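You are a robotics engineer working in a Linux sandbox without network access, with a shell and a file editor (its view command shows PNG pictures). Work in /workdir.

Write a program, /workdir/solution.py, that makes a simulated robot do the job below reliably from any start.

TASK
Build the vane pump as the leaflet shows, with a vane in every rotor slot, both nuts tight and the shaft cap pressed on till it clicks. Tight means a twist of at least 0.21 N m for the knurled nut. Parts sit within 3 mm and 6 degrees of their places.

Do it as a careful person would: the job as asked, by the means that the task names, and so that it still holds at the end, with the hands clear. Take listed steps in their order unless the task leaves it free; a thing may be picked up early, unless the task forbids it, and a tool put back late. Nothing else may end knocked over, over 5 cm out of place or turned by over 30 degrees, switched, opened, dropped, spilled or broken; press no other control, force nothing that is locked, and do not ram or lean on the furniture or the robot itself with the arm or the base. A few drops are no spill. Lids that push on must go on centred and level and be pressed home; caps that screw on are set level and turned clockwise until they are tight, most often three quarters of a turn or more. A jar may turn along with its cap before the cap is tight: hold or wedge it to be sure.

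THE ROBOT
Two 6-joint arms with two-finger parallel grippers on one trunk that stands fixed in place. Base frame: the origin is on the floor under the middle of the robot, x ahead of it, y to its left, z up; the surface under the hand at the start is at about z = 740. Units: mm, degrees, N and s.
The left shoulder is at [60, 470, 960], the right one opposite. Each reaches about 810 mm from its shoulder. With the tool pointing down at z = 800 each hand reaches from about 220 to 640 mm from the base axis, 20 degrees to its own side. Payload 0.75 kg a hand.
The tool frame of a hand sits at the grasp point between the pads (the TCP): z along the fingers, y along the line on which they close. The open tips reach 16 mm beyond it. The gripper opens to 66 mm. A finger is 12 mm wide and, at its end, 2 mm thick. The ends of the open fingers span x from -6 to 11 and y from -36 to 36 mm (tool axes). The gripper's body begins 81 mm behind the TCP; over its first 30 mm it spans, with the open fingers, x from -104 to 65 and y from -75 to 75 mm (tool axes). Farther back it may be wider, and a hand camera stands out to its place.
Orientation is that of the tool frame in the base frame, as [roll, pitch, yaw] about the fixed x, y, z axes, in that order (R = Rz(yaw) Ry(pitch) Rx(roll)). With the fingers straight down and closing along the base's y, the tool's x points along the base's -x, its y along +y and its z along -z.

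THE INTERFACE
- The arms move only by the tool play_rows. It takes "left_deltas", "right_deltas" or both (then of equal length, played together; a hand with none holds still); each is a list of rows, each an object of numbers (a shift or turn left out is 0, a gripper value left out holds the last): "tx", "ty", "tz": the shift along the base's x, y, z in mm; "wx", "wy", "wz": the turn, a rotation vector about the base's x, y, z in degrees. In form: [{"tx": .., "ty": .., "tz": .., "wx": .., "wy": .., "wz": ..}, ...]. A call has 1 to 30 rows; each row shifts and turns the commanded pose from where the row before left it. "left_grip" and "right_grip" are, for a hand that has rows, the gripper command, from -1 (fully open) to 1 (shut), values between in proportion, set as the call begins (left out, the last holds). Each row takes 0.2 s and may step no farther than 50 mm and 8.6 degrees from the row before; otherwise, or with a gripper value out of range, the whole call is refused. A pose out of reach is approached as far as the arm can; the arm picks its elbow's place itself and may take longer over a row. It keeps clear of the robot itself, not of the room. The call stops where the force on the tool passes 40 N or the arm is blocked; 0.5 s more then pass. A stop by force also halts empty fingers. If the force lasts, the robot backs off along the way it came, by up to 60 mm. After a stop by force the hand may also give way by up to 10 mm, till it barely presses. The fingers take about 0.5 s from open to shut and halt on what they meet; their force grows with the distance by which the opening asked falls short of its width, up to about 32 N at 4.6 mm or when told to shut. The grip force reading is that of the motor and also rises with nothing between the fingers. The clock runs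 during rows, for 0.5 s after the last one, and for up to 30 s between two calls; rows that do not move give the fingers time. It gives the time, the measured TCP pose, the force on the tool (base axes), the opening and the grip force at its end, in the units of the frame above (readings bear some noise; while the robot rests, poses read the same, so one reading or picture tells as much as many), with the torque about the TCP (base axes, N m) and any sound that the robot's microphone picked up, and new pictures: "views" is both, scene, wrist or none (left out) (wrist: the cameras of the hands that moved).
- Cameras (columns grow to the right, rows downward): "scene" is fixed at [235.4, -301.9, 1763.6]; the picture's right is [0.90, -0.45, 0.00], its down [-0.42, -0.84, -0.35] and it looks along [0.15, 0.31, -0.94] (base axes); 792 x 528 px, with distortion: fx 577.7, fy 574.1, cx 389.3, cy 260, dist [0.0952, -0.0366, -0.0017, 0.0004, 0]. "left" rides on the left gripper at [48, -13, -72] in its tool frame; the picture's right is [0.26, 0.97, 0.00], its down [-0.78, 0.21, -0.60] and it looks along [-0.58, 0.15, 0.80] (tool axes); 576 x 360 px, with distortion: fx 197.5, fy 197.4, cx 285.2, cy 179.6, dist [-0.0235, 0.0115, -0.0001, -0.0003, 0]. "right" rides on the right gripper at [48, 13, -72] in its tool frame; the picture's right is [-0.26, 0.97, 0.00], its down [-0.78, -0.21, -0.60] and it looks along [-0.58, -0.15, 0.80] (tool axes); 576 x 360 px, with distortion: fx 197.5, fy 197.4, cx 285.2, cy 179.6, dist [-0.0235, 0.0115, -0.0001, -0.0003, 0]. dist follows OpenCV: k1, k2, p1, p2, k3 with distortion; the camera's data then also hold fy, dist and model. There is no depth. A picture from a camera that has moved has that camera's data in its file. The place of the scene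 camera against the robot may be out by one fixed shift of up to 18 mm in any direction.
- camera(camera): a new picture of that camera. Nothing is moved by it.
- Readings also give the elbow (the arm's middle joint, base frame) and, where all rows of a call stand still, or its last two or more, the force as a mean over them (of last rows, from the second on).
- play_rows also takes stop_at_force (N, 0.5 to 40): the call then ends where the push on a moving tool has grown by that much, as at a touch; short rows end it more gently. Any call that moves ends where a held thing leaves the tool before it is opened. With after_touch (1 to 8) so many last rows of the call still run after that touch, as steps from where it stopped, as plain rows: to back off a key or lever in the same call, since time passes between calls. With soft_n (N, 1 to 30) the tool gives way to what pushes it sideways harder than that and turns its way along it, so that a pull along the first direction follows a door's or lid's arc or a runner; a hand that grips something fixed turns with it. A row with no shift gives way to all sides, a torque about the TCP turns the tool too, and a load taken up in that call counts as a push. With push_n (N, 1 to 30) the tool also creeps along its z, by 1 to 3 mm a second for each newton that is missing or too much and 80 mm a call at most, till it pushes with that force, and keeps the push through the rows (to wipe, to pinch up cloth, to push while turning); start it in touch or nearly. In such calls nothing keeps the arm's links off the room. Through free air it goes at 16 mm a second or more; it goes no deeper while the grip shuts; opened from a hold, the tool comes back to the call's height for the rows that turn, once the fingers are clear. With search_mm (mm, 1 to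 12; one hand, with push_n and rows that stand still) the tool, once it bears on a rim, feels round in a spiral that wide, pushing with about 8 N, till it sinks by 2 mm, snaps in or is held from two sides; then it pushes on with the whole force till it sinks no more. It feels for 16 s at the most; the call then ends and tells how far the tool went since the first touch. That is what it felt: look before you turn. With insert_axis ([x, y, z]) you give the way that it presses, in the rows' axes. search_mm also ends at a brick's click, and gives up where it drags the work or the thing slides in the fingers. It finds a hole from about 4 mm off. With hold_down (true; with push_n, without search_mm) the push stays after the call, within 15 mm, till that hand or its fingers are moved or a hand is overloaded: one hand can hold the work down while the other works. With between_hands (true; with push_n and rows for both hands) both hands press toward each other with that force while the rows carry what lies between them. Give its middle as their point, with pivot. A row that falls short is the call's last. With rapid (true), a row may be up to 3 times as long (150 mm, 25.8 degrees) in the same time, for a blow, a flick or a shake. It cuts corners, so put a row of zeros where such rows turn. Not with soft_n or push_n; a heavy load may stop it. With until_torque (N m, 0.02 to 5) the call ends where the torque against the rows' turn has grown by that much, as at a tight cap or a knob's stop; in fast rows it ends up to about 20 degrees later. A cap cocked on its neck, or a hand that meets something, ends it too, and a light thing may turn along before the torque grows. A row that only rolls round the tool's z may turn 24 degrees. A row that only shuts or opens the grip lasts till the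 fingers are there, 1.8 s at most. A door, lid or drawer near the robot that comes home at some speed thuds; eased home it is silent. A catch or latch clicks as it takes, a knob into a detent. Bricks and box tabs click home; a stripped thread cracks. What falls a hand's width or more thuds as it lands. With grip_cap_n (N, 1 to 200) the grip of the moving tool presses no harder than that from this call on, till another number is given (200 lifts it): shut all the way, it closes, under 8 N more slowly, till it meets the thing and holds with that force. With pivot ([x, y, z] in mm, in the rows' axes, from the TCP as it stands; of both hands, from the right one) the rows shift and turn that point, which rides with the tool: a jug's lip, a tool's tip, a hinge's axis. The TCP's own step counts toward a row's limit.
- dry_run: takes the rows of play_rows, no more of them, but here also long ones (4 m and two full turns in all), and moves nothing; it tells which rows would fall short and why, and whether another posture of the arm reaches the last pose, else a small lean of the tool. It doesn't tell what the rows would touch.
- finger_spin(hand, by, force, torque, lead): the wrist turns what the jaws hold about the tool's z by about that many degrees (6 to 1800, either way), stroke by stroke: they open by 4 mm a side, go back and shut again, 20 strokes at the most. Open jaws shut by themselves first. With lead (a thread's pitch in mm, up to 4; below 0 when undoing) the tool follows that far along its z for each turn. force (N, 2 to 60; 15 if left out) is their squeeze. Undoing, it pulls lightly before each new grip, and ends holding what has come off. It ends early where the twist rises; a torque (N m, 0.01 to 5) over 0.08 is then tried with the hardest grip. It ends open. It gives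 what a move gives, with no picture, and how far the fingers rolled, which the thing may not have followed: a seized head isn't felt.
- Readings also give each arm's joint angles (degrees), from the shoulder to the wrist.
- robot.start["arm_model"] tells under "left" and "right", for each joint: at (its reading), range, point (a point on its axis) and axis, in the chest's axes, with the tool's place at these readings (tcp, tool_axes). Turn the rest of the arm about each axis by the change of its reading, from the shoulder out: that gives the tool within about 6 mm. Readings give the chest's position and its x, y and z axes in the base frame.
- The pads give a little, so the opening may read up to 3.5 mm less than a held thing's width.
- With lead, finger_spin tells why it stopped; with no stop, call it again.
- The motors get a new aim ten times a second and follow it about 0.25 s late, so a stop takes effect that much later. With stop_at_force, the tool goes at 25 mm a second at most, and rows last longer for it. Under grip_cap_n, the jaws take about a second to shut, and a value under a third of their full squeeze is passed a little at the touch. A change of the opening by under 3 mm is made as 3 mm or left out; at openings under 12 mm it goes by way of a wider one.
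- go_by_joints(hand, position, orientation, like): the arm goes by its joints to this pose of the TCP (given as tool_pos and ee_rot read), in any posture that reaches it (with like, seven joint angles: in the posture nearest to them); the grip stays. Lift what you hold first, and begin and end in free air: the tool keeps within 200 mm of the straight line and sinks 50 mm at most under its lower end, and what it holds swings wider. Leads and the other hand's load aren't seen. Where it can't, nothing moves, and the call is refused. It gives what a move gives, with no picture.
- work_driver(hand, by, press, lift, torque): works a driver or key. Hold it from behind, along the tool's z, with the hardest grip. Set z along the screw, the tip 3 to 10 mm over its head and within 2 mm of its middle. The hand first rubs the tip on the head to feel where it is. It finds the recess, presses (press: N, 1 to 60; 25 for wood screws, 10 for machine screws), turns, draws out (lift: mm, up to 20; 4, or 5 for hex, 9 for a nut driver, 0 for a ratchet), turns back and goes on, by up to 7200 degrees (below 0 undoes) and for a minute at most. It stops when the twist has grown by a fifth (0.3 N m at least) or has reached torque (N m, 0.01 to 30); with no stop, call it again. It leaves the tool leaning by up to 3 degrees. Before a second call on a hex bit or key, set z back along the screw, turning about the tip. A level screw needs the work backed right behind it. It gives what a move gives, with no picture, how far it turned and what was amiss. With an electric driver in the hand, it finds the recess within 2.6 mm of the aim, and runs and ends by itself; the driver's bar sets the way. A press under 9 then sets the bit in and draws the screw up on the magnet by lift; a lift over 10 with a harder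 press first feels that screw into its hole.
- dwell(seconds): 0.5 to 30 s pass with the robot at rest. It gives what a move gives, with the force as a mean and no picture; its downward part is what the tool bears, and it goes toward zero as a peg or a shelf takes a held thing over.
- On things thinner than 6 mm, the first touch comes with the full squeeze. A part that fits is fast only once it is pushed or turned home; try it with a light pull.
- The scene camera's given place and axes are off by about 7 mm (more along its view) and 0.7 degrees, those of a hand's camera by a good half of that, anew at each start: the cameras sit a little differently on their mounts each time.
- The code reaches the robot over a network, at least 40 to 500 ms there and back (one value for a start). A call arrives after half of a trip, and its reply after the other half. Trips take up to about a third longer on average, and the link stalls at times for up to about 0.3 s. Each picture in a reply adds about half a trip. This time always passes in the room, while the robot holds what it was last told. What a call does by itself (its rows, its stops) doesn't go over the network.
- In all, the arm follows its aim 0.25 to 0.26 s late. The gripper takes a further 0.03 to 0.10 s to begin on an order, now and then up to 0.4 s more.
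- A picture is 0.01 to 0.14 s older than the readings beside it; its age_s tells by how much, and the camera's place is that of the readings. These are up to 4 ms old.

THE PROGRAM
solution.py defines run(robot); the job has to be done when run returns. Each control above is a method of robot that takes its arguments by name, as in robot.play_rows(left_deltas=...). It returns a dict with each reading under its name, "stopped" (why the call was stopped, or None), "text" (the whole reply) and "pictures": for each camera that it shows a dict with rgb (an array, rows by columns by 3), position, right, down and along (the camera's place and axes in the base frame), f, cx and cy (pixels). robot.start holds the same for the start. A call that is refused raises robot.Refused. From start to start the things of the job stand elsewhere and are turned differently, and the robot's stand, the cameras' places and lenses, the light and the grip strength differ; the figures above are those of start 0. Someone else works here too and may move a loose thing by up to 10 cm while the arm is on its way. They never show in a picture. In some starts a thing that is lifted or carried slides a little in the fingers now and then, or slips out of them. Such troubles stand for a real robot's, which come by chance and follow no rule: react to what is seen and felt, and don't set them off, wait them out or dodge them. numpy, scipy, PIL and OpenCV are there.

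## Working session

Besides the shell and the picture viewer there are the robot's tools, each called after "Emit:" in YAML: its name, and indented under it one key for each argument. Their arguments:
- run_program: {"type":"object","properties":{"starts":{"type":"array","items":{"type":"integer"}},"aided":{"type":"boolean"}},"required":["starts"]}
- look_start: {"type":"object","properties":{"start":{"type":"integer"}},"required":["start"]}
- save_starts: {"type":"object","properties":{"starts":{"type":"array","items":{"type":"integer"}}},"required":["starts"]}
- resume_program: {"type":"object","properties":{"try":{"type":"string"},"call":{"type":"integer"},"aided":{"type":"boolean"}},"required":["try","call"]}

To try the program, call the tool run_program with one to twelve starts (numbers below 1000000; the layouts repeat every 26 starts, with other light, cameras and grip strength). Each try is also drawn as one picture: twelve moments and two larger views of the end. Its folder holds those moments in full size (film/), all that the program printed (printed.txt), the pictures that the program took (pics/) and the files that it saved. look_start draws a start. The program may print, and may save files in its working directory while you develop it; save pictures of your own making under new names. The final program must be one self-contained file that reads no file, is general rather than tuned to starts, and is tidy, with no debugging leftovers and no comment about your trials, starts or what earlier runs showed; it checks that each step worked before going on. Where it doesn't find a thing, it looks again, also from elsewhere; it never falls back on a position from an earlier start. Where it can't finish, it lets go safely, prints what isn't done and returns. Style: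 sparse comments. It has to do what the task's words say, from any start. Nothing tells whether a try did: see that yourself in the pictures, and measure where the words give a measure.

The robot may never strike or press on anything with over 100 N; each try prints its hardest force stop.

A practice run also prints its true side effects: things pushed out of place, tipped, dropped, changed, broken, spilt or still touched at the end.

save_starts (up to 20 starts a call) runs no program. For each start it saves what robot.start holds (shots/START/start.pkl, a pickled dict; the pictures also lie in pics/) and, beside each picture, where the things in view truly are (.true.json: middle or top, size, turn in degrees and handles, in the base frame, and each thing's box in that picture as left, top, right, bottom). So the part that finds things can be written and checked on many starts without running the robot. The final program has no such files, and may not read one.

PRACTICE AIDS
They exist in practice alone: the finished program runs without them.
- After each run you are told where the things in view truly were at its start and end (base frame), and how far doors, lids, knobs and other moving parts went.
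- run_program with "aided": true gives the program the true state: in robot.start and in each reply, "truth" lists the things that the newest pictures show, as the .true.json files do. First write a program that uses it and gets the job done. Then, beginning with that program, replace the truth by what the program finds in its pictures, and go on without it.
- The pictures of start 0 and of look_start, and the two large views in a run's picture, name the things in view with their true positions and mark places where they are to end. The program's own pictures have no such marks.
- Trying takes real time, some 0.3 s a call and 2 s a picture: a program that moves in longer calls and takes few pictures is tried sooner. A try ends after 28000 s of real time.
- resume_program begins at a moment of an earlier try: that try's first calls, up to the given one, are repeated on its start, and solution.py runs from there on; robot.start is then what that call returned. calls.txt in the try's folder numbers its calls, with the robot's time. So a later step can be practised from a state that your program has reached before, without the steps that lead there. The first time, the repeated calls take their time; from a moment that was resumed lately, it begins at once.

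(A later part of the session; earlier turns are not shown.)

View /workdir/my/m12.png

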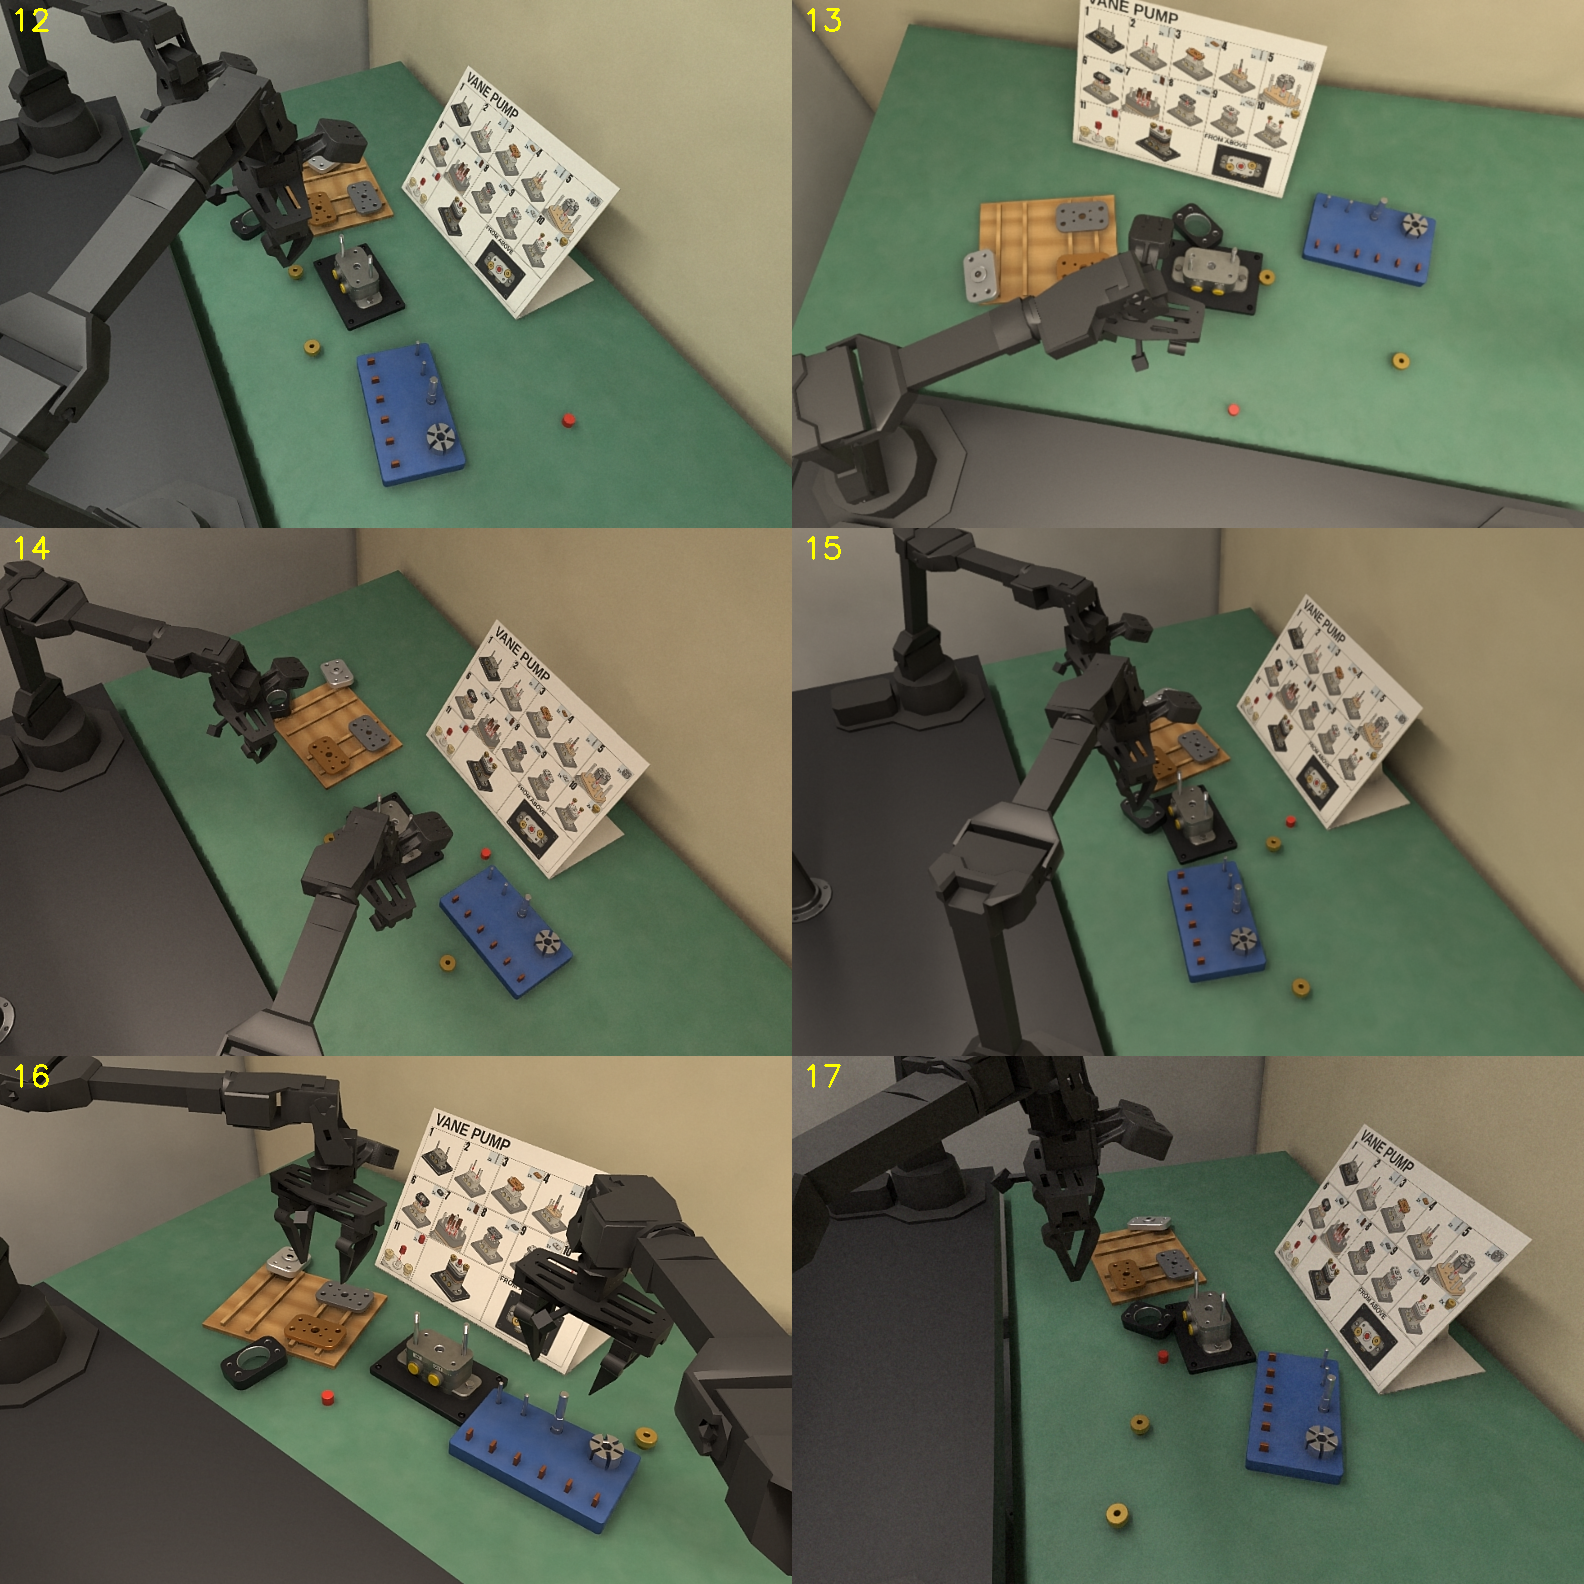

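View /workdir/my/m18.png

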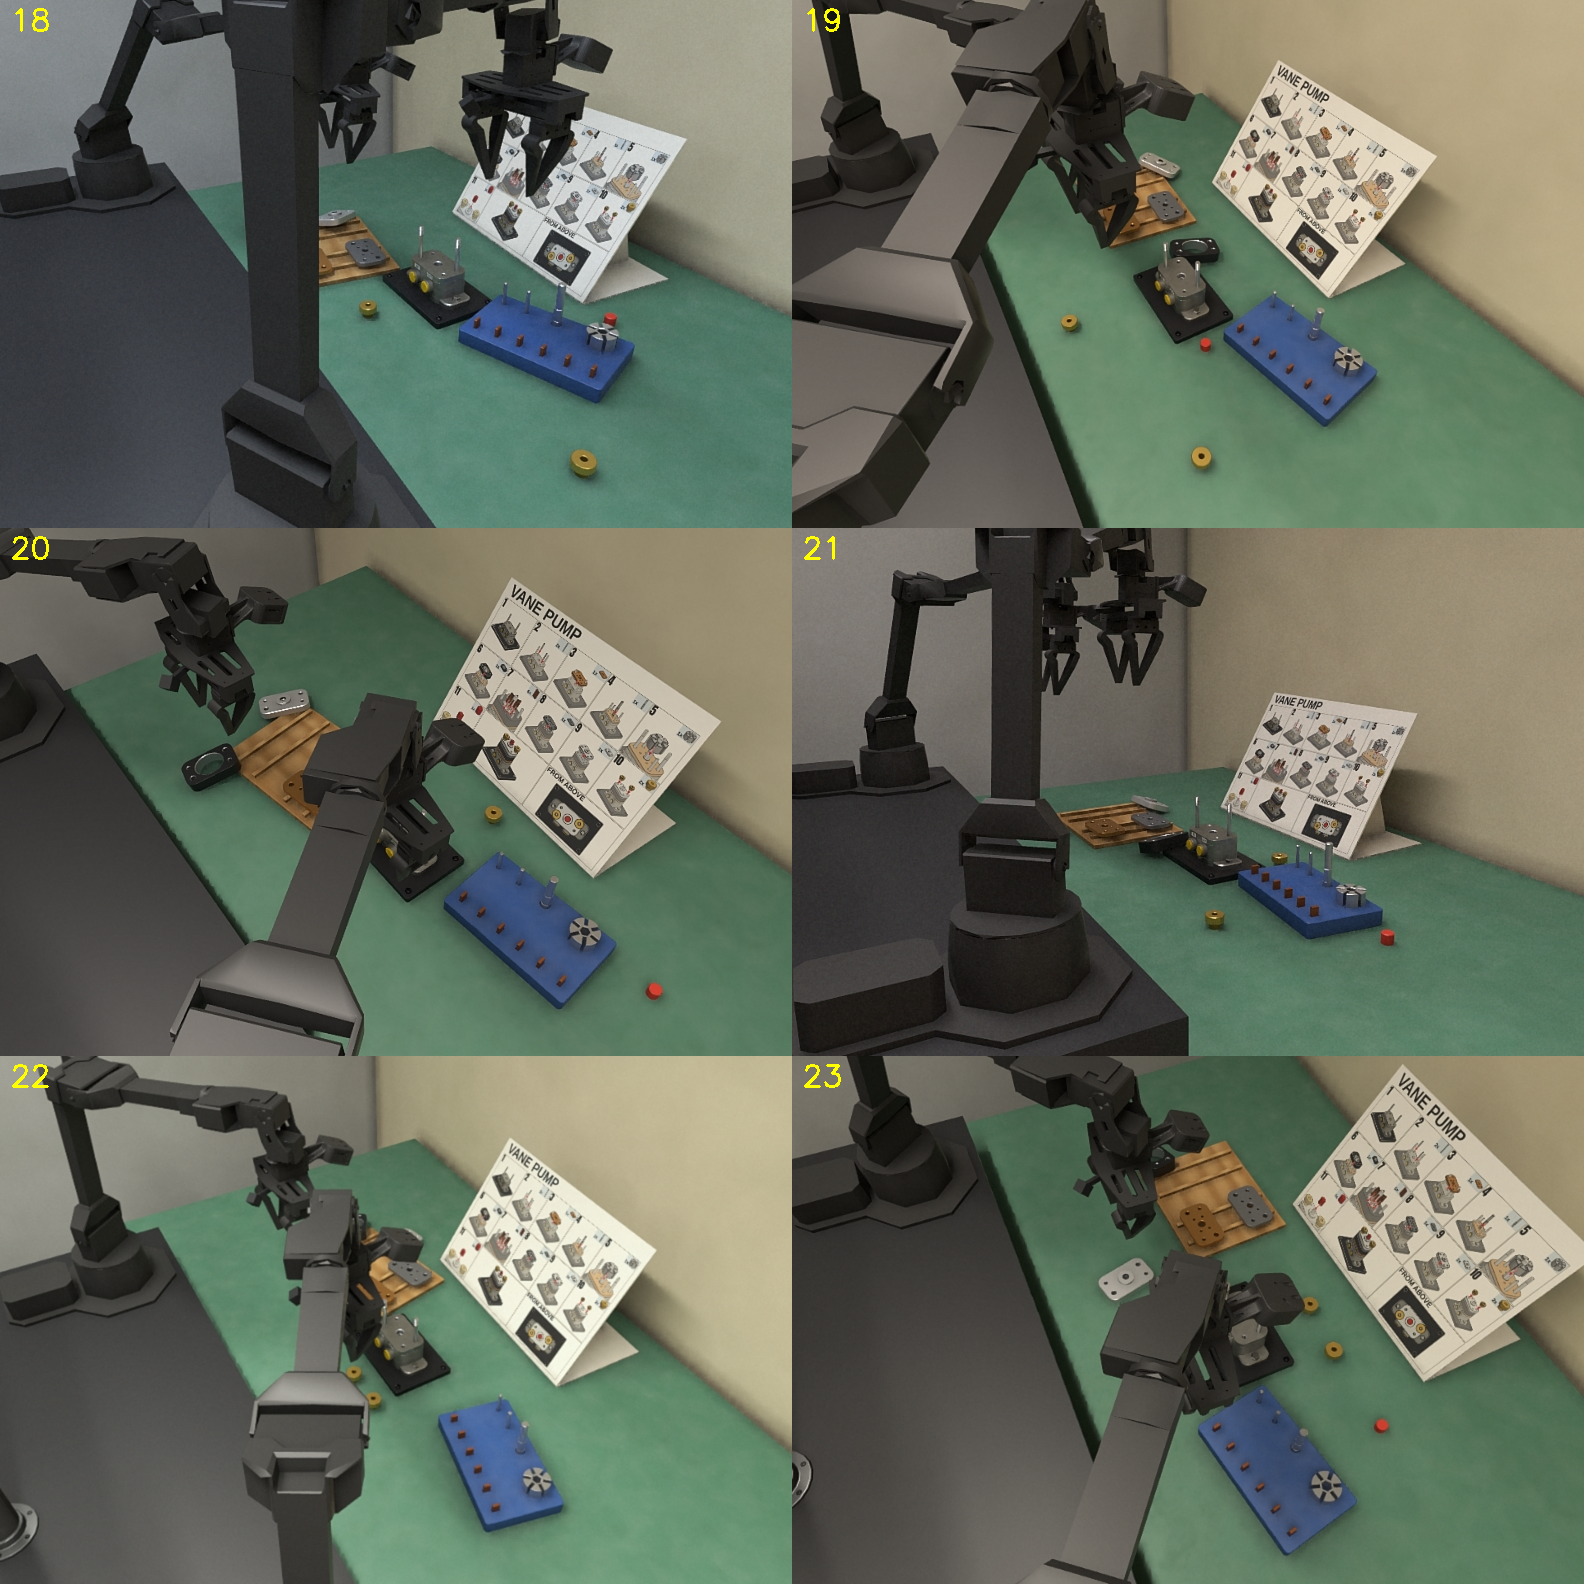

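```bash
cd /workdir; cat > my/basepos.py <<'E'
import pickle,numpy as np,cv2
def ray(p,uv):
    K=np.array([[p['f'],0,p['cx']],[0,p['fy'],p['cy']],[0,0,1]])
    n=cv2.undistortPoints(np.array([[uv]],float),K,np.array(p['dist']))[0,0]
    return p['right']*n[0]+p['down']*n[1]+p['along']
def hit(p,uv,z):
    r=ray(p,uv);return p['position']+r*(z-p['position'][2])/r[2]
px={0:(441,237),1:(1194-792,313),4:(375,1305-1056),5:(1169-792,1304-1056),6:(403,253),9:(1220-792,841-528),10:(409,1340-1056),11:(1157-792,1335-1056),12:(357,266),13:(1210-792,266),15:(1193-792,801-528),16:(439,1349-1056),17:(1208-792,1306-1056),18:(438,261),19:(1183-792,273),21:(1213-792,830-528),22:(402,1331-1056)}
for s in range(26):
    d=pickle.load(open(f'shots/{s}/start.pkl','rb'))
    a=d['arm_model']
    L=np.array(a['left']['point'][1])+d['chest position'];R=np.array(a['right']['point'][1])+d['chest position']
    o=''
    if s in px:
        b=hit(d['pictures']['scene'],px[s],795)
        o=f"base {b.round()} dL {np.hypot(*(b-L)[:2]):.0f} dR {np.hypot(*(b-R)[:2]):.0f}"
    print(s,L,R,o)
E
python3 my/basepos.py
```

```text
0 [ 60.  469.9 959.8] [  60.  -470.1  959.8] base [499.  18. 795.] dL 630 dR 657
1 [ 60.  470.  959.9] [  60.  -470.   959.9] base [474. 117. 795.] dL 544 dR 718
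2 [ 60.  470.1 960. ] [  60.  -469.9  960. ] 
3 [ 60.  469.9 960. ] [  60.  -470.1  960. ] 
4 [ 60.1 470.  959.9] [  60.1 -470.   959.9] base [537.  -0. 795.] dL 670 dR 669
5 [ 60.1 470.  960.2] [  60.1 -470.   960.2] base [462. 109. 795.] dL 541 dR 705
6 [ 60.1 470.2 960.1] [  60.1 -469.8  960.1] base [482. 106. 795.] dL 558 dR 714
7 [ 60.  469.9 960. ] [  60.  -470.1  960. ] 
8 [ 60.  470.1 960.1] [  60.  -469.9  960.1] 
9 [ 59.9 469.9 960. ] [  59.9 -470.1  960. ] base [480.  18. 795.] dL 617 dR 644
10 [ 59.9 470.1 959.8] [  59.9 -469.9  959.8] base [509. -97. 795.] dL 723 dR 584
11 [ 60.3 469.9 960. ] [  60.3 -470.1  960. ] base [480.  93. 795.] dL 564 dR 702
12 [ 60.1 469.9 960. ] [  60.1 -470.1  960. ] base [483. -84. 795.] dL 697 dR 572
13 [ 60.1 469.9 960. ] [  60.1 -470.1  960. ] base [492.  45. 795.] dL 606 dR 672
14 [ 59.9 470.  959.8] [  59.9 -470.   959.8] 
15 [ 60.  470.1 960.1] [  60.  -469.9  960.1] base [471.   7. 795.] dL 619 dR 630
16 [ 60.1 470.1 960. ] [  60.1 -469.9  960. ] base [485.  52. 795.] dL 596 dR 673
17 [ 59.9 470.  960. ] [  59.9 -470.   960. ] base [534.  38. 795.] dL 641 dR 695
18 [ 60.  470.  959.8] [  60.  -470.   959.8] base [491. -28. 795.] dL 658 dR 617
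19 [ 60.  470.  960.1] [  60.  -470.   960.1] base [480. -24. 795.] dL 648 dR 613
20 [ 60.1 469.9 960. ] [  60.1 -470.1  960. ] 
21 [ 60.  469.9 959.9] [  60.  -470.1  959.9] base [552. -30. 795.] dL 701 dR 660
22 [ 59.9 470.1 960. ] [  59.9 -469.9  960. ] base [502.  95. 795.] dL 580 dR 718
23 [ 60.1 470.  959.9] [  60.1 -470.   959.9] 
24 [ 59.9 470.  960.1] [  59.9 -470.   960.1] 
25 [ 59.8 470.2 960. ] [  59.8 -469.8  960. ] 
```

```bash
cd /workdir; cat > my/t.py <<'E'
import sys;sys.path.insert(0,'my')
import pickle,numpy as np,cv2
exec(open('my/basepos.py').read().split('px=')[0])
d=pickle.load(open('shots/0/start.pkl','rb'));p=d['pictures']['scene']
print(hit(p,(484,97),742),hit(p,(590,271),742),hit(p,(681,232),740))
for z in (900,950,1000): print(hit(p,(742,172),z))
E
python3 my/t.py
cat > solution.py <<'E'
import os, sys, time
import numpy as np
from scipy.spatial.transform import Rotation as Rot

def pose(r, h):
    return np.array(r[h+'_tool_pos']), Rot.from_euler('xyz', r[h+'_ee_rot'], degrees=True)

def tool(az, tilt, roll=0):
    return Rot.from_euler('z', az, degrees=True)*Rot.from_euler('y', -tilt, degrees=True)*Rot.from_matrix(np.diag([-1.,1,-1]))*Rot.from_euler('z', roll, degrees=True)

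def run(robot):
    print(os.getcwd(), os.listdir('.'), os.path.exists('/workdir/my'), sys.version, os.cpu_count())
    print([a for a in dir(robot) if not a.startswith('_')])
    st = {'r': robot.start}
    def go(h, p, R, views='none', grip=None):
        p0, R0 = pose(st['r'], h)
        d = np.array(p)-p0; w = (R*R0.inv()).as_rotvec(degrees=True)
        n = int(max(np.linalg.norm(d)/30, np.linalg.norm(w)/6, 0))+1
        rows = [dict(zip(('tx','ty','tz','wx','wy','wz'), map(float, np.r_[d, w]/n)))]*n
        kw = {h+'_deltas': rows, 'views': views}
        if grip is not None: kw[h+'_grip'] = grip
        r = st['r'] = robot.play_rows(**kw)
        p1, R1 = pose(r, h)
        print(h, 'to', p, 'err', (p1-p).round(1), (R1*R.inv()).as_rotvec(degrees=True).round(1), r['stopped'], r['time'], r[h+'_force'], r[h+'_joint angles'])
        return r
    r = robot.play_rows(left_deltas=[{}], right_deltas=[{}])
    print(r['text'], r.keys())
    go('right', [330,-400,1050], tool(0,0))
    go('left', [500,250,1000], tool(-20,45))
    for p in ([660,190,930],[680,110,930],[680,30,930],[640,190,860],[650,110,860],[650,40,860]):
        go('left', p, tool(-15 if p[1]>100 else -25,45))
        go('left', p, tool(-15 if p[1]>100 else -25,45), 'wrist')
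    go('left', [500,250,1000], tool(-20,45))
    go('left', [350,400,1000], tool(0,0))
    robot.camera(camera='scene')
    print(robot.dry_run(right_deltas=[{'tx':300,'ty':500}]))
    for p in ([460,-20,900],[470,-10,860]):
        go('right', p, tool(48,35))
        go('right', p, tool(48,35),'wrist')
    go('right', [470,-100,950], tool(30,20))
    for p in ([560,-260,900],[590,-330,860],[530,-260,820]):
        go('right', p, tool(10,20))
        r=go('right', p, tool(10,20),'wrist')
    print(r['text'])
E
```

```text
[743.14168031 276.14941324 742.        ] [ 727.34924318 -147.54504377  742.        ] [ 921.27288444 -155.79726539  740.        ]
[ 963.24473413 -133.79648997  900.        ]
[ 921.10458046 -143.52920824  950.        ]
[ 878.96442679 -153.26192651 1000.        ]
```

```bash
cd /workdir; python3 - <<'E'
s=open('solution.py').read()
s=s.replace("for p in ([660,190,930],[680,110,930],[680,30,930],[640,190,860],[650,110,860],[650,40,860]):","for p in ([760,230,960],[735,130,960],[690,40,960],[730,220,880],[720,120,900],[690,50,910]):")
s=s.replace("tool(-15 if p[1]>100 else -25,45)","tool(-15 if p[1]>150 else -25,58)")
s=s.replace("for p in ([460,-20,900],[470,-10,860]):","for p in ([460,-20,920],[470,-10,885]):")
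open('solution.py','w').write(s)
E
```

```text
(no output)
```

Emit:
run_program:
  starts: [0]
  aided: true

```text
start 0: the program ran to its end; ended at 44 s after 30 calls; force stops 0; side effects: none; picture: runs/004_start0/film.png
truly, at the start (base frame, mm): bronze wear plate middle [473.0, 201.0, 762.0], turned -84.0 degrees; cam ring middle [378.0, 190.0, 756.0], turned 20.0 degrees; steel port plate middle [576.0, 212.0, 762.0], turned -84.0 degrees; pump cover middle [380.0, 310.0, 755.0], turned 52.0 degrees; dowel pin middle [640.0, -207.0, 778.0], turned -101.0 degrees; dowel pin middle [632.0, -246.0, 778.0], turned -101.0 degrees; pump shaft middle [623.0, -295.0, 791.0], turned -101.0 degrees; slotted rotor middle [604.0, -363.0, 777.0], turned -101.0 degrees; pump vane middle [559.0, -192.0, 770.0], turned -11.0 degrees; pump vane middle [553.0, -227.0, 770.0], turned -11.0 degrees; pump vane middle [546.0, -262.0, 770.0], turned -11.0 degrees; pump vane middle [539.0, -298.0, 770.0], turned -11.0 degrees; pump vane middle [532.0, -333.0, 770.0], turned -11.0 degrees; pump vane middle [525.0, -368.0, 770.0], turned -11.0 degrees; knurled nut middle [455.0, -332.0, 751.0], turned -14.0 degrees; knurled nut middle [432.0, -153.0, 751.0], turned -11.0 degrees
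truly, at the end (base frame, mm): bronze wear plate middle [473.0, 201.0, 762.0], turned -84.0 degrees; cam ring middle [378.0, 190.0, 756.0], turned 20.0 degrees; steel port plate middle [576.0, 212.0, 762.0], turned -84.0 degrees; pump cover middle [380.0, 310.0, 755.0], turned 52.0 degrees; dowel pin middle [640.0, -207.0, 778.0], turned -101.0 degrees; dowel pin middle [632.0, -246.0, 778.0], turned -101.0 degrees; pump shaft middle [623.0, -295.0, 791.0], turned -101.0 degrees; slotted rotor middle [604.0, -363.0, 777.0], turned -101.0 degrees; pump vane middle [559.0, -192.0, 770.0], turned -11.0 degrees; pump vane middle [553.0, -227.0, 770.0], turned -11.0 degrees; pump vane middle [546.0, -262.0, 770.0], turned -11.0 degrees; pump vane middle [539.0, -298.0, 770.0], turned -11.0 degrees; pump vane middle [532.0, -333.0, 770.0], turned -11.0 degrees; pump vane middle [525.0, -368.0, 770.0], turned -11.0 degrees; knurled nut middle [432.0, -153.0, 751.0], turned -11.0 degrees; shaft cap middle [317.0, -160.0, 748.0], turned -73.0 degrees
, {'name': 'knurled nut', 'centre': [455.0, -332.0, 751.0], 'size': [28.0, 28.0, 22.0], 'yaw': -14.0, 'tilt': 0, 'foot_top_z': [740.0, 762.0]}, {'name': 'knurled nut', 'centre': [432.0, -153.0, 751.0], 'size': [28.0, 28.0, 22.0], 'yaw': -11.0, 'tilt': 0, 'foot_top_z': [740.0, 762.0]}], 'pictures': {}}
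right to [460, -20, 920] err [-3.2 -0.4 -5.4] [-0.2  1.   0.2] None 31.3 [-5.7, -6.4, 0.0] [48.4, 31.3, 0.0, 79.4, 0.6, 35.2, 0.0]
right to [460, -20, 920] err [ 0.5  1.2 -1.7] [-0.  -0.2  0.7] None 32.2 [-3.0, -3.6, 1.1] [48.4, 31.4, 0.0, 78.7, 0.0, 34.8, -0.4]
right to [470, -10, 885] err [ 0.9 -2.4 -0.1] [ 0.1 -0.2 -0.1] None 33.4 [-6.3, -7.4, 0.2] [48.1, 36.1, 0.0, 77.3, -0.3, 31.5, 0.3]
right to [470, -10, 885] err [ 1.5 -1.5  1.1] [ 0.4 -0.1 -0.4] None 34.3 [-6.6, -6.7, 0.9] [48.2, 36.1, 0.0, 77.1, -0.4, 31.5, 0.8]
right to [470, -100, 950] err [ -0.3   5.8 -13.7] [-1.3  1.   0.5] None 35.8 [1.2, 1.2, -4.3] [44.3, 30.0, 0.0, 72.4, -5.8, 59.9, 15.8]
right to [560, -260, 900] err [ 0.6 -1.1 14.3] [ 0.5 -1.1 -0.1] None 37.9 [2.8, 1.3, 1.1] [24.5, 27.0, 0.0, 82.4, -6.5, 50.2, 17.9]
right to [560, -260, 900] err [ 1.2 -0.5  6.1] [ 0.3 -0.8 -0.1] None 38.8 [-0.1, -0.5, 2.3] [24.5, 27.9, 0.0, 82.5, -6.5, 49.6, 18.0]
right to [590, -330, 860] err [-1.9 -0.1  1. ] [ 0.  -0.2 -0. ] None 40.1 [1.5, 1.0, 4.0] [15.5, 32.0, 0.0, 84.6, -2.8, 43.4, 7.2]
right to [590, -330, 860] err [-3.4 -0.3 -4.5] [-0.1  0.8 -0. ] None 41.0 [-7.8, -3.0, 0.8] [15.5, 32.7, 0.0, 84.3, -2.7, 44.0, 7.1]
right to [530, -260, 820] err [ 0.2  0.5 -9.1] [-0.5  0.9 -0. ] None 42.6 [8.6, 4.4, -3.0] [26.3, 32.8, 0.0, 94.0, -9.6, 35.3, 23.1]
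right to [530, -260, 820] err [ 1.2  0.5 -1.3] [-0.2 -0.1  0. ] None 43.5 [8.9, 3.9, -4.9] [26.3, 31.7, 0.0, 94.6, -9.9, 34.9, 23.4]
time: 43.5
left_tool_pos: [348.4, 403.2, 1006.5]
left_ee_rot: [179.9, 0.0, -179.9]
left_force: [3.1, -1.7, -1.3]
left_moment: [-0.01, -0.12, -0.01]
left_opening: 66.0
left_gripper_force: 0.0
left_joint angles: [13.1, -10.9, 0.0, 112.3, -0.1, 78.6, 13.2]
left_elbow: [61.9, 469.9, 1265.9]
right_tool_pos: [531.2, -259.5, 818.7]
right_ee_rot: [-179.8, 20.1, -169.9]
right_force: [8.9, 3.9, -4.9]
right_moment: [-0.15, 0.09, -0.01]
right_opening: 66.0
right_gripper_force: 0.0
right_joint angles: [26.3, 31.7, 0.0, 94.6, -9.9, 34.9, 23.4]
right_elbow: [246.9, -378.1, 1183.9]
right joints allow a turn about the tool's z of: [150.0, -200.0]
chest position: [-0.0, -0.1, 959.8]
chest axes: [[1.0, 0.0, 0.0], [0.0, 1.0, 0.0], [0.0, 0.0, 1.0]]
```

```bash
cd /workdir; ls runs/004_start0 runs/004_start0/*/; cut -c1-400 runs/004_start0/printed.txt | head -52; head -20 runs/004_start0/calls.txt | cut -c1-200
```

```text
runs/004_start0:
calls.txt
film
film.png
pics
printed.txt
solution.py

runs/004_start0/film/:
00_0s.png
01_6s.png
02_6s.png
03_12s.png
04_17s.png
05_25s.png
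06_25s.png
07_27s.png
08_33s.png
09_39s.png
10_39s.png
11_44s.png

runs/004_start0/pics/:
000_left.json
000_left.png
000_right.json
000_right.png
000_scene.json
000_scene.png
006_left.json
006_left.png
008_left.json
008_left.png
011_left.json
011_left.png
013_left.json
013_left.png
016_left.json
016_left.png
018_left.json
018_left.png
022_scene.json
022_scene.png
025_right.json
025_right.png
028_right.json
028_right.png
031_right.json
031_right.png
034_right.json
034_right.png
036_right.json
036_right.png
/workdir/runs/004_start0 ['.link', 'solution.py', 'printed.txt', 'pics'] True 3.13.15 (main, Aug  5 2026, 12:25:43) [GCC 15.3.0] 2
['Refused', 'start']
time: 0.8
left_tool_pos: [273.3, 93.1, 1065.6]
left_ee_rot: [179.1, -0.5, 179.7]
left_force: [0.2, 2.1, -1.9]
left_mean force: [-0.49, 0.96, -1.11]
left_moment: [-0.16, -0.02, -0.01]
left_opening: 66.0
left_gripper_force: 0.1
left_joint angles: [60.5, 15.7, 0.0, 68.1, 0.0, 97.3, 60.2]
left_elbow: [128.0, 350.0, 1233.0]
right_tool_pos: [302.5, -181.8, 1097.0]
right_ee_rot: [-179.4, -0.5, -179.8]
right_force: [-1.2, -0.3, 0.1]
right_mean force: [-0.62, -0.25, 0.01]
right_moment: [0.0, -0.09, -0.03]
right_opening: 66.0
right_gripper_force: 0.0
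right_joint angles: [49.9, 4.4, 0.0, 77.5, 0.0, 98.9, 49.7]
right_elbow: [113.1, -407.2, 1255.1]
left joints allow a turn about the tool's z of: [230.0, -110.0]
right joints allow a turn about the tool's z of: [120.0, -220.0]
chest position: [-0.0, -0.1, 959.8]
chest axes: [[1.0, 0.0, 0.0], [0.0, 1.0, 0.0], [0.0, 0.0, 1.0]] dict_keys(['stopped', 'text', 'time', 'left_tool_pos', 'left_ee_rot', 'left_force', 'left_mean force', 'left_moment', 'left_opening', 'left_gripper_force', 'left_joint angles', 'left_elbow', 'right_tool_pos', 'right_ee_rot', 'right_force', 'right_mean force', 'right_moment', 'right_opening', 'right_gripper_force', 'right_joint angles'
right to [330, -400, 1050] err [-1.1 -3.2  1.5] [ 0.   0.5 -0.2] None 3.1 [6.4, 1.3, 3.0] [13.8, -15.1, 0.0, 107.8, 0.2, 87.9, 14.0]
left to [500, 250, 1000] err [-0.6  2.9  3.5] [-0.5  0.2 -0.3] None 5.8 [1.3, -1.2, 2.2] [28.5, 2.3, 0.0, 109.7, -13.5, 23.9, 18.5]
left to [760, 230, 960] err [ -2.9   0.4 -10.9] [ 0.4  0.9 -0.5] None 8.2 [-13.5, 5.7, -0.9] [20.0, 52.0, 0.0, 45.7, -9.0, 25.8, 10.5]
left to [760, 230, 960] err [ 1.5 -0.2 -0.4] [-0.3  0.1  0.1] None 9.1 [-15.3, 6.9, -1.4] [20.0, 52.4, 0.0, 43.4, -9.5, 26.6, 11.4]
left to [735, 130, 960] err [ 2.  -2.  -1.9] [ 0.1 -0.1  0.2] None 10.7 [-16.4, 7.8, -2.1] [27.4, 59.9, 0.0, 29.2, -4.1, 33.0, 4.6]
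left to [735, 130, 960] err [ -0.1  -0.6 -12.6] [0.6 0.8 0.1] None 11.6 [15.9, -8.6, 0.0] [27.4, 59.5, 0.0, 31.5, -4.0, 32.2, 4.5]
left to [690, 40, 960] err [-3.1 -4.1 -2. ] [ 0.   0.  -0.6] None 13.1 [6.7, -7.2, -2.0] [37.3, 65.3, 0.0, 18.5, -15.5, 39.8, 18.3]
left to [690, 40, 960] err [ 1.2  3.  14.3] [-0.4 -0.7  0. ] None 14.0 [-4.5, 5.2, 0.7] [36.7, 65.8, 0.0, 14.7, -14.9, 42.2, 17.3]
left to [730, 220, 880] err [ -1.4   6.5 -15.4] [-0.1  1.   0.8] None 16.3 [11.4, -7.1, -4.4] [21.7, 51.7, 0.0, 63.0, -36.6, 10.4, 40.5]
left to [730, 220, 880] err [-3.8 -2.2 -5.7] [ 0.7  0.2 -0.5] None 17.4 [-0.1, 0.8, -4.4] [22.5, 50.9, 0.0, 62.9, -35.6, 10.8, 38.3]
left to [720, 120, 900] err [ 3.  -2.1 23.2] [-1.  -1.1  0. ] None 18.9 [-13.8, 8.0, -0.4] [28.8, 56.7, 0.0, 43.0, -8.6, 21.2, 10.3]
left to [720, 120, 900] err [ 2.2 -1.   5.9] [-0.4 -0.8 -0. ] None 19.8 [2.5, -2.1, 2.9] [28.8, 57.5, 0.0, 44.3, -9.7, 19.6, 11.1]
left to [690, 50, 910] err [-1.5 -1.1 -7.2] [ 0.3  0.3 -0.3] None 21.1 [-13.0, 11.4, 1.8] [36.2, 62.0, 0.0, 35.4, -20.6, 27.1, 24.2]
left to [690, 50, 910] err [ 0.8  1.  -2. ] [0.2 0.6 0.1] None 22.0 [-12.2, 9.8, 0.3] [36.1, 62.2, 0.0, 33.8, -19.9, 28.6, 23.7]
left to [500, 250, 1000] err [ 5.3 -3.9  7.6] [-0.  -0.7  0.2] None 24.8 [7.0, -4.2, 0.0] [29.5, 3.4, 0.0, 107.8, -17.3, 24.5, 22.4]
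left to [350, 400, 1000] err [0.8 2.8 6.9] [ 0.1 -0.4  0.1] None 27.2 [6.8, -0.8, 0.3] [13.1, -10.6, 0.0, 112.0, -0.2, 78.3, 13.2]
{'stopped': None, 'text': 'right hand would fall short: row 1 (row 1: the arm is stretched; short by 287.0 mm and 0.0 degrees; no clear posture reaches the last pose from here)', 'right hand would fall short': 'row 1 (row 1: the arm is stretched; short by 287.0 mm and 0.0 degrees; no clear posture reaches the last pose from here)', 'truth': [{'name': 'bronze wear plate', 'centre': [473.0, 201.0, 7
right to [460, -20, 920] err [-3.2 -0.4 -5.4] [-0.2  1.   0.2] None 31.3 [-5.7, -6.4, 0.0] [48.4, 31.3, 0.0, 79.4, 0.6, 35.2, 0.0]
right to [460, -20, 920] err [ 0.5  1.2 -1.7] [-0.  -0.2  0.7] None 32.2 [-3.0, -3.6, 1.1] [48.4, 31.4, 0.0, 78.7, 0.0, 34.8, -0.4]
right to [470, -10, 885] err [ 0.9 -2.4 -0.1] [ 0.1 -0.2 -0.1] None 33.4 [-6.3, -7.4, 0.2] [48.1, 36.1, 0.0, 77.3, -0.3, 31.5, 0.3]
right to [470, -10, 885] err [ 1.5 -1.5  1.1] [ 0.4 -0.1 -0.4] None 34.3 [-6.6, -6.7, 0.9] [48.2, 36.1, 0.0, 77.1, -0.4, 31.5, 0.8]
right to [470, -100, 950] err [ -0.3   5.8 -13.7] [-1.3  1.   0.5] None 35.8 [1.2, 1.2, -4.3] [44.3, 30.0, 0.0, 72.4, -5.8, 59.9, 15.8]
right to [560, -260, 900] err [ 0.6 -1.1 14.3] [ 0.5 -1.1 -0.1] None 37.9 [2.8, 1.3, 1.1] [24.5, 27.0, 0.0, 82.4, -6.5, 50.2, 17.9]
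right to [560, -260, 900] err [ 1.2 -0.5  6.1] [ 0.3 -0.8 -0.1] None 38.8 [-0.1, -0.5, 2.3] [24.5, 27.9, 0.0, 82.5, -6.5, 49.6, 18.0]
right to [590, -330, 860] err [-1.9 -0.1  1. ] [ 0.  -0.2 -0. ] None 40.1 [1.5, 1.0, 4.0] [15.5, 32.0, 0.0, 84.6, -2.8, 43.4, 7.2]
right to [590, -330, 860] err [-3.4 -0.3 -4.5] [-0.1  0.8 -0. ] None 41.0 [-7.8, -3.0, 0.8] [15.5, 32.7, 0.0, 84.3, -2.7, 44.0, 7.1]
right to [530, -260, 820] err [ 0.2  0.5 -9.1] [-0.5  0.9 -0. ] None 42.6 [8.6, 4.4, -3.0] [26.3, 32.8, 0.0, 94.0, -9.6, 35.3, 23.1]
1 0.8 s play_rows
2 3.1 s play_rows
3 5.8 s play_rows
4 8.2 s play_rows
5 9.1 s play_rows
6 10.7 s play_rows
7 11.6 s play_rows
8 13.1 s play_rows
9 14.0 s play_rows
10 16.3 s play_rows
11 17.4 s play_rows
12 18.9 s play_rows
13 19.8 s play_rows
14 21.1 s play_rows
15 22.0 s play_rows
16 24.8 s play_rows
17 27.2 s play_rows
18 27.4 s camera
19 27.7 s dry_run
20 31.3 s play_rows
```

```bash
cd /workdir; cat > my/mo.py <<'E'
import sys,cv2,numpy as np
# usage: mo.py out cols scale rot files...
out,cols,sc,rot=sys.argv[1],int(sys.argv[2]),float(sys.argv[3]),int(sys.argv[4])
ims=[]
for f in sys.argv[5:]:
    crop=None
    if ':' in f: f,c=f.split(':');crop=list(map(int,c.split(',')))
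    im=cv2.imread(f)
    if crop: im=im[crop[1]:crop[3],crop[0]:crop[2]]
    if rot: im=im[::-1,::-1]
    im=cv2.resize(im,None,fx=sc,fy=sc,interpolation=cv2.INTER_CUBIC)
    cv2.putText(im,f.split('/')[-1][:-4],(4,16),0,.5,(0,255,255),1)
    ims.append(im)
h=max(i.shape[0] for i in ims);w=max(i.shape[1] for i in ims)
ims=[cv2.copyMakeBorder(i,0,h-i.shape[0],0,w-i.shape[1],0) for i in ims]
while len(ims)%cols: ims.append(np.zeros_like(ims[0]))
cv2.imwrite(out,np.vstack([np.hstack(ims[i:i+cols]) for i in range(0,len(ims),cols)]))
E
P=runs/004_start0/pics; python3 my/mo.py my/a.png 2 1.6 1 $P/006_left.png $P/008_left.png $P/011_left.png $P/013_left.png $P/016_left.png $P/018_left.png
```

```text
(no output)
```

View /workdir/my/a.png

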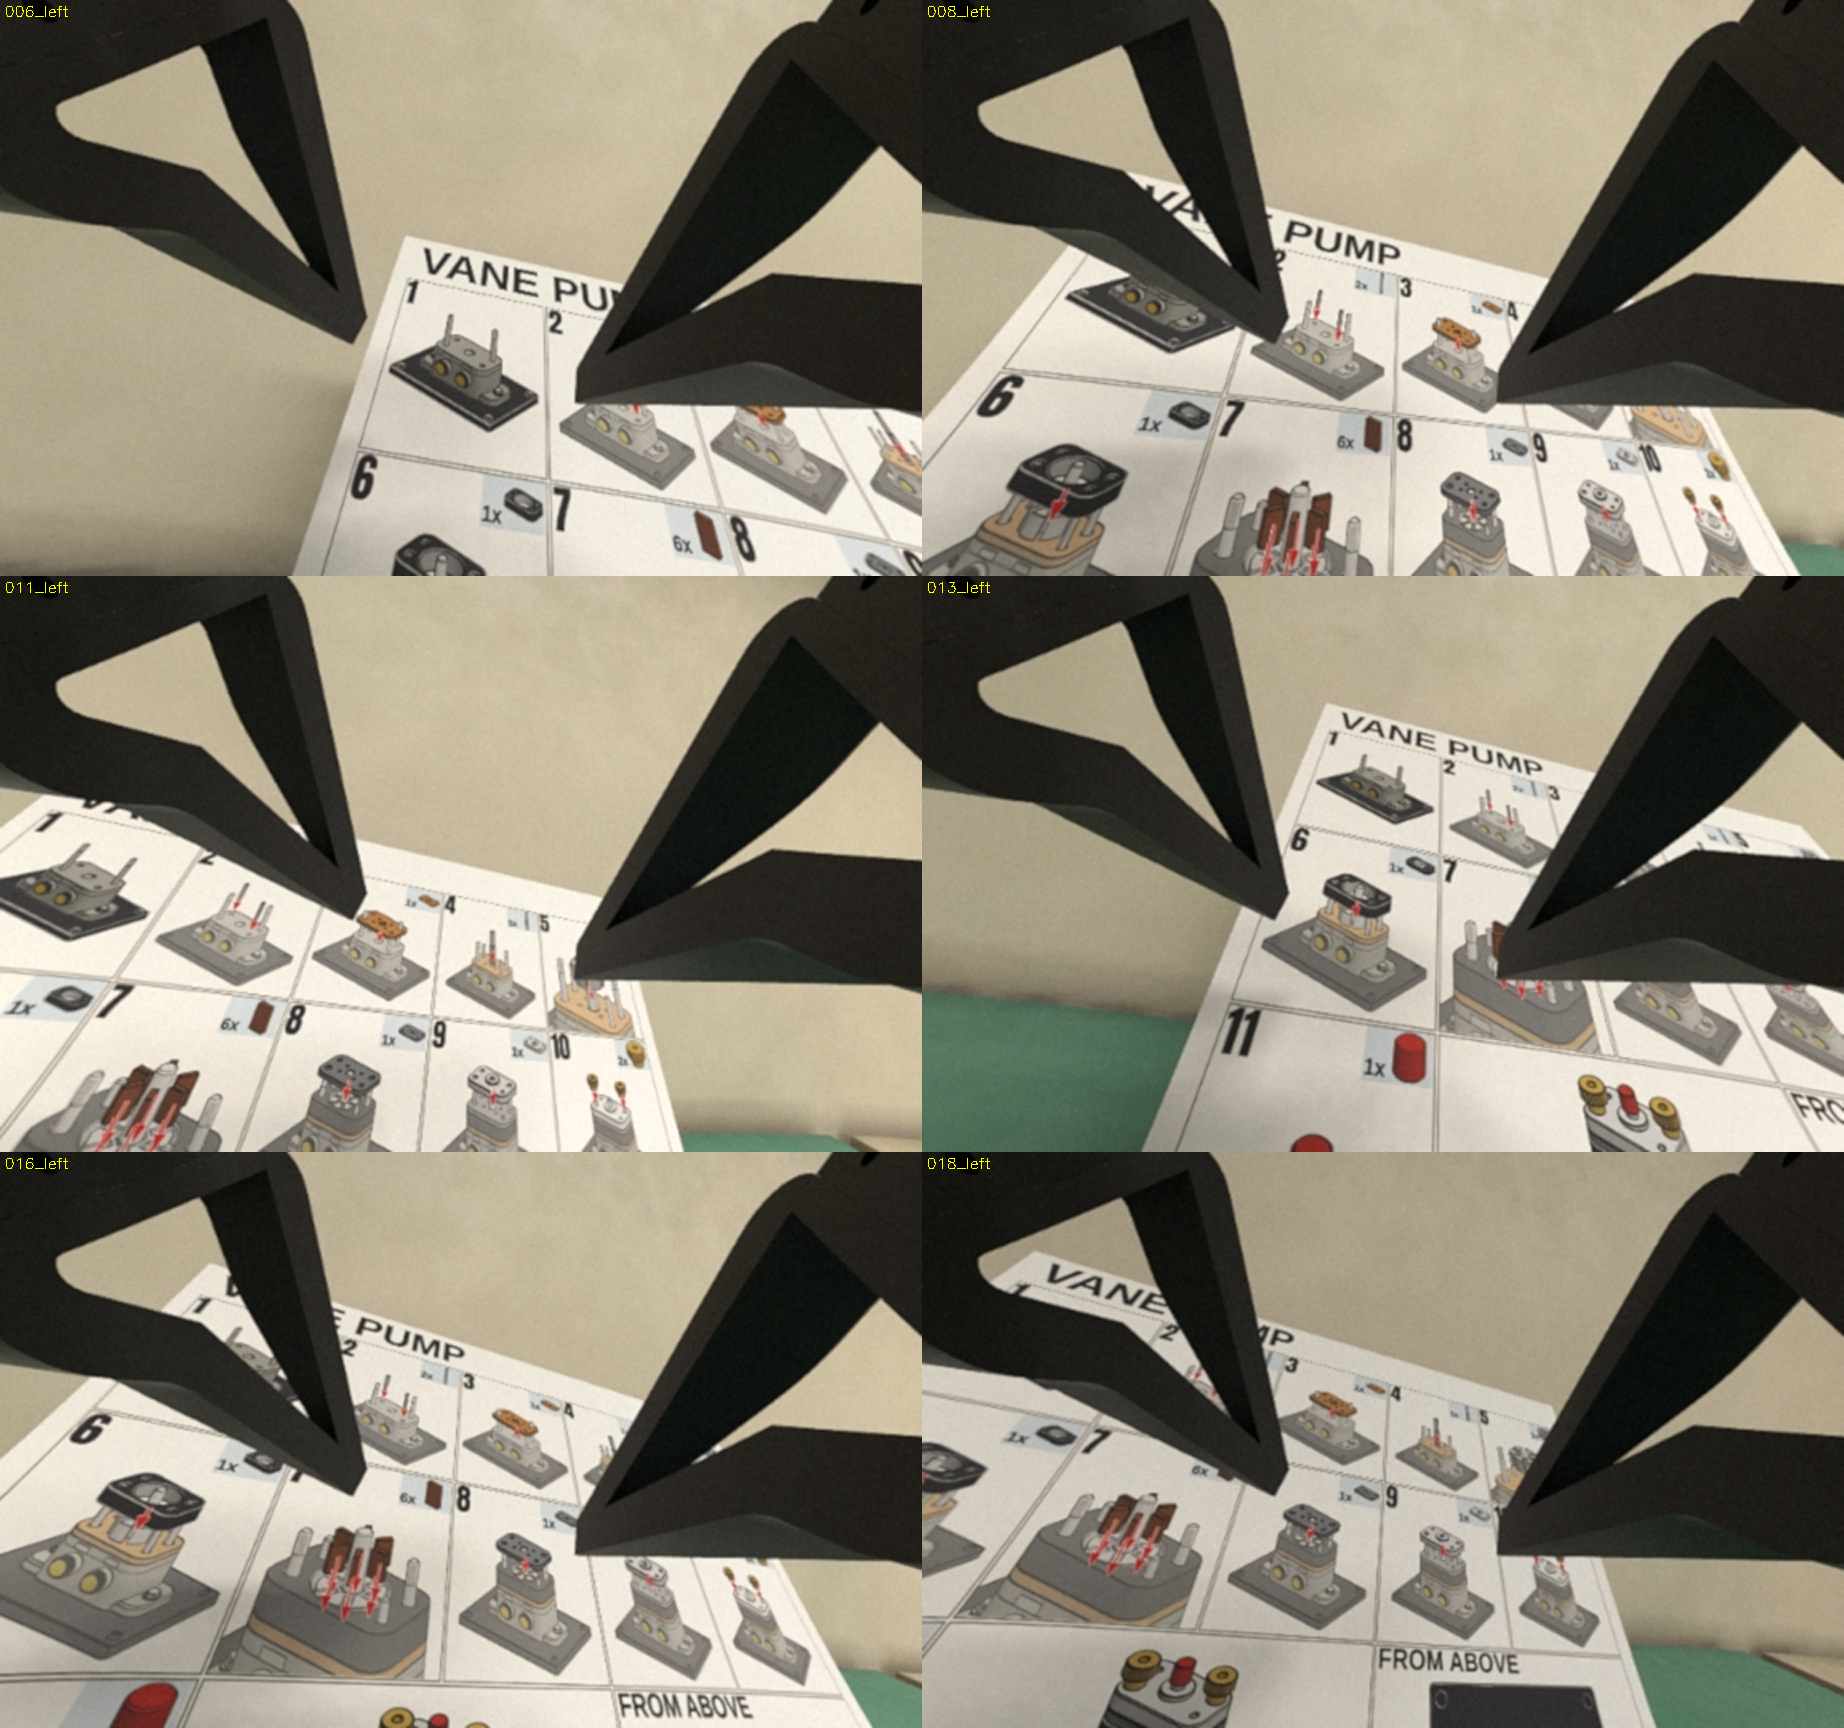

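```bash
cd /workdir; P=runs/004_start0/pics; python3 my/mo.py my/a.png 2 1.5 1 $P/025_right.png $P/028_right.png $P/034_right.png $P/036_right.png
```

```text
(no output)
```

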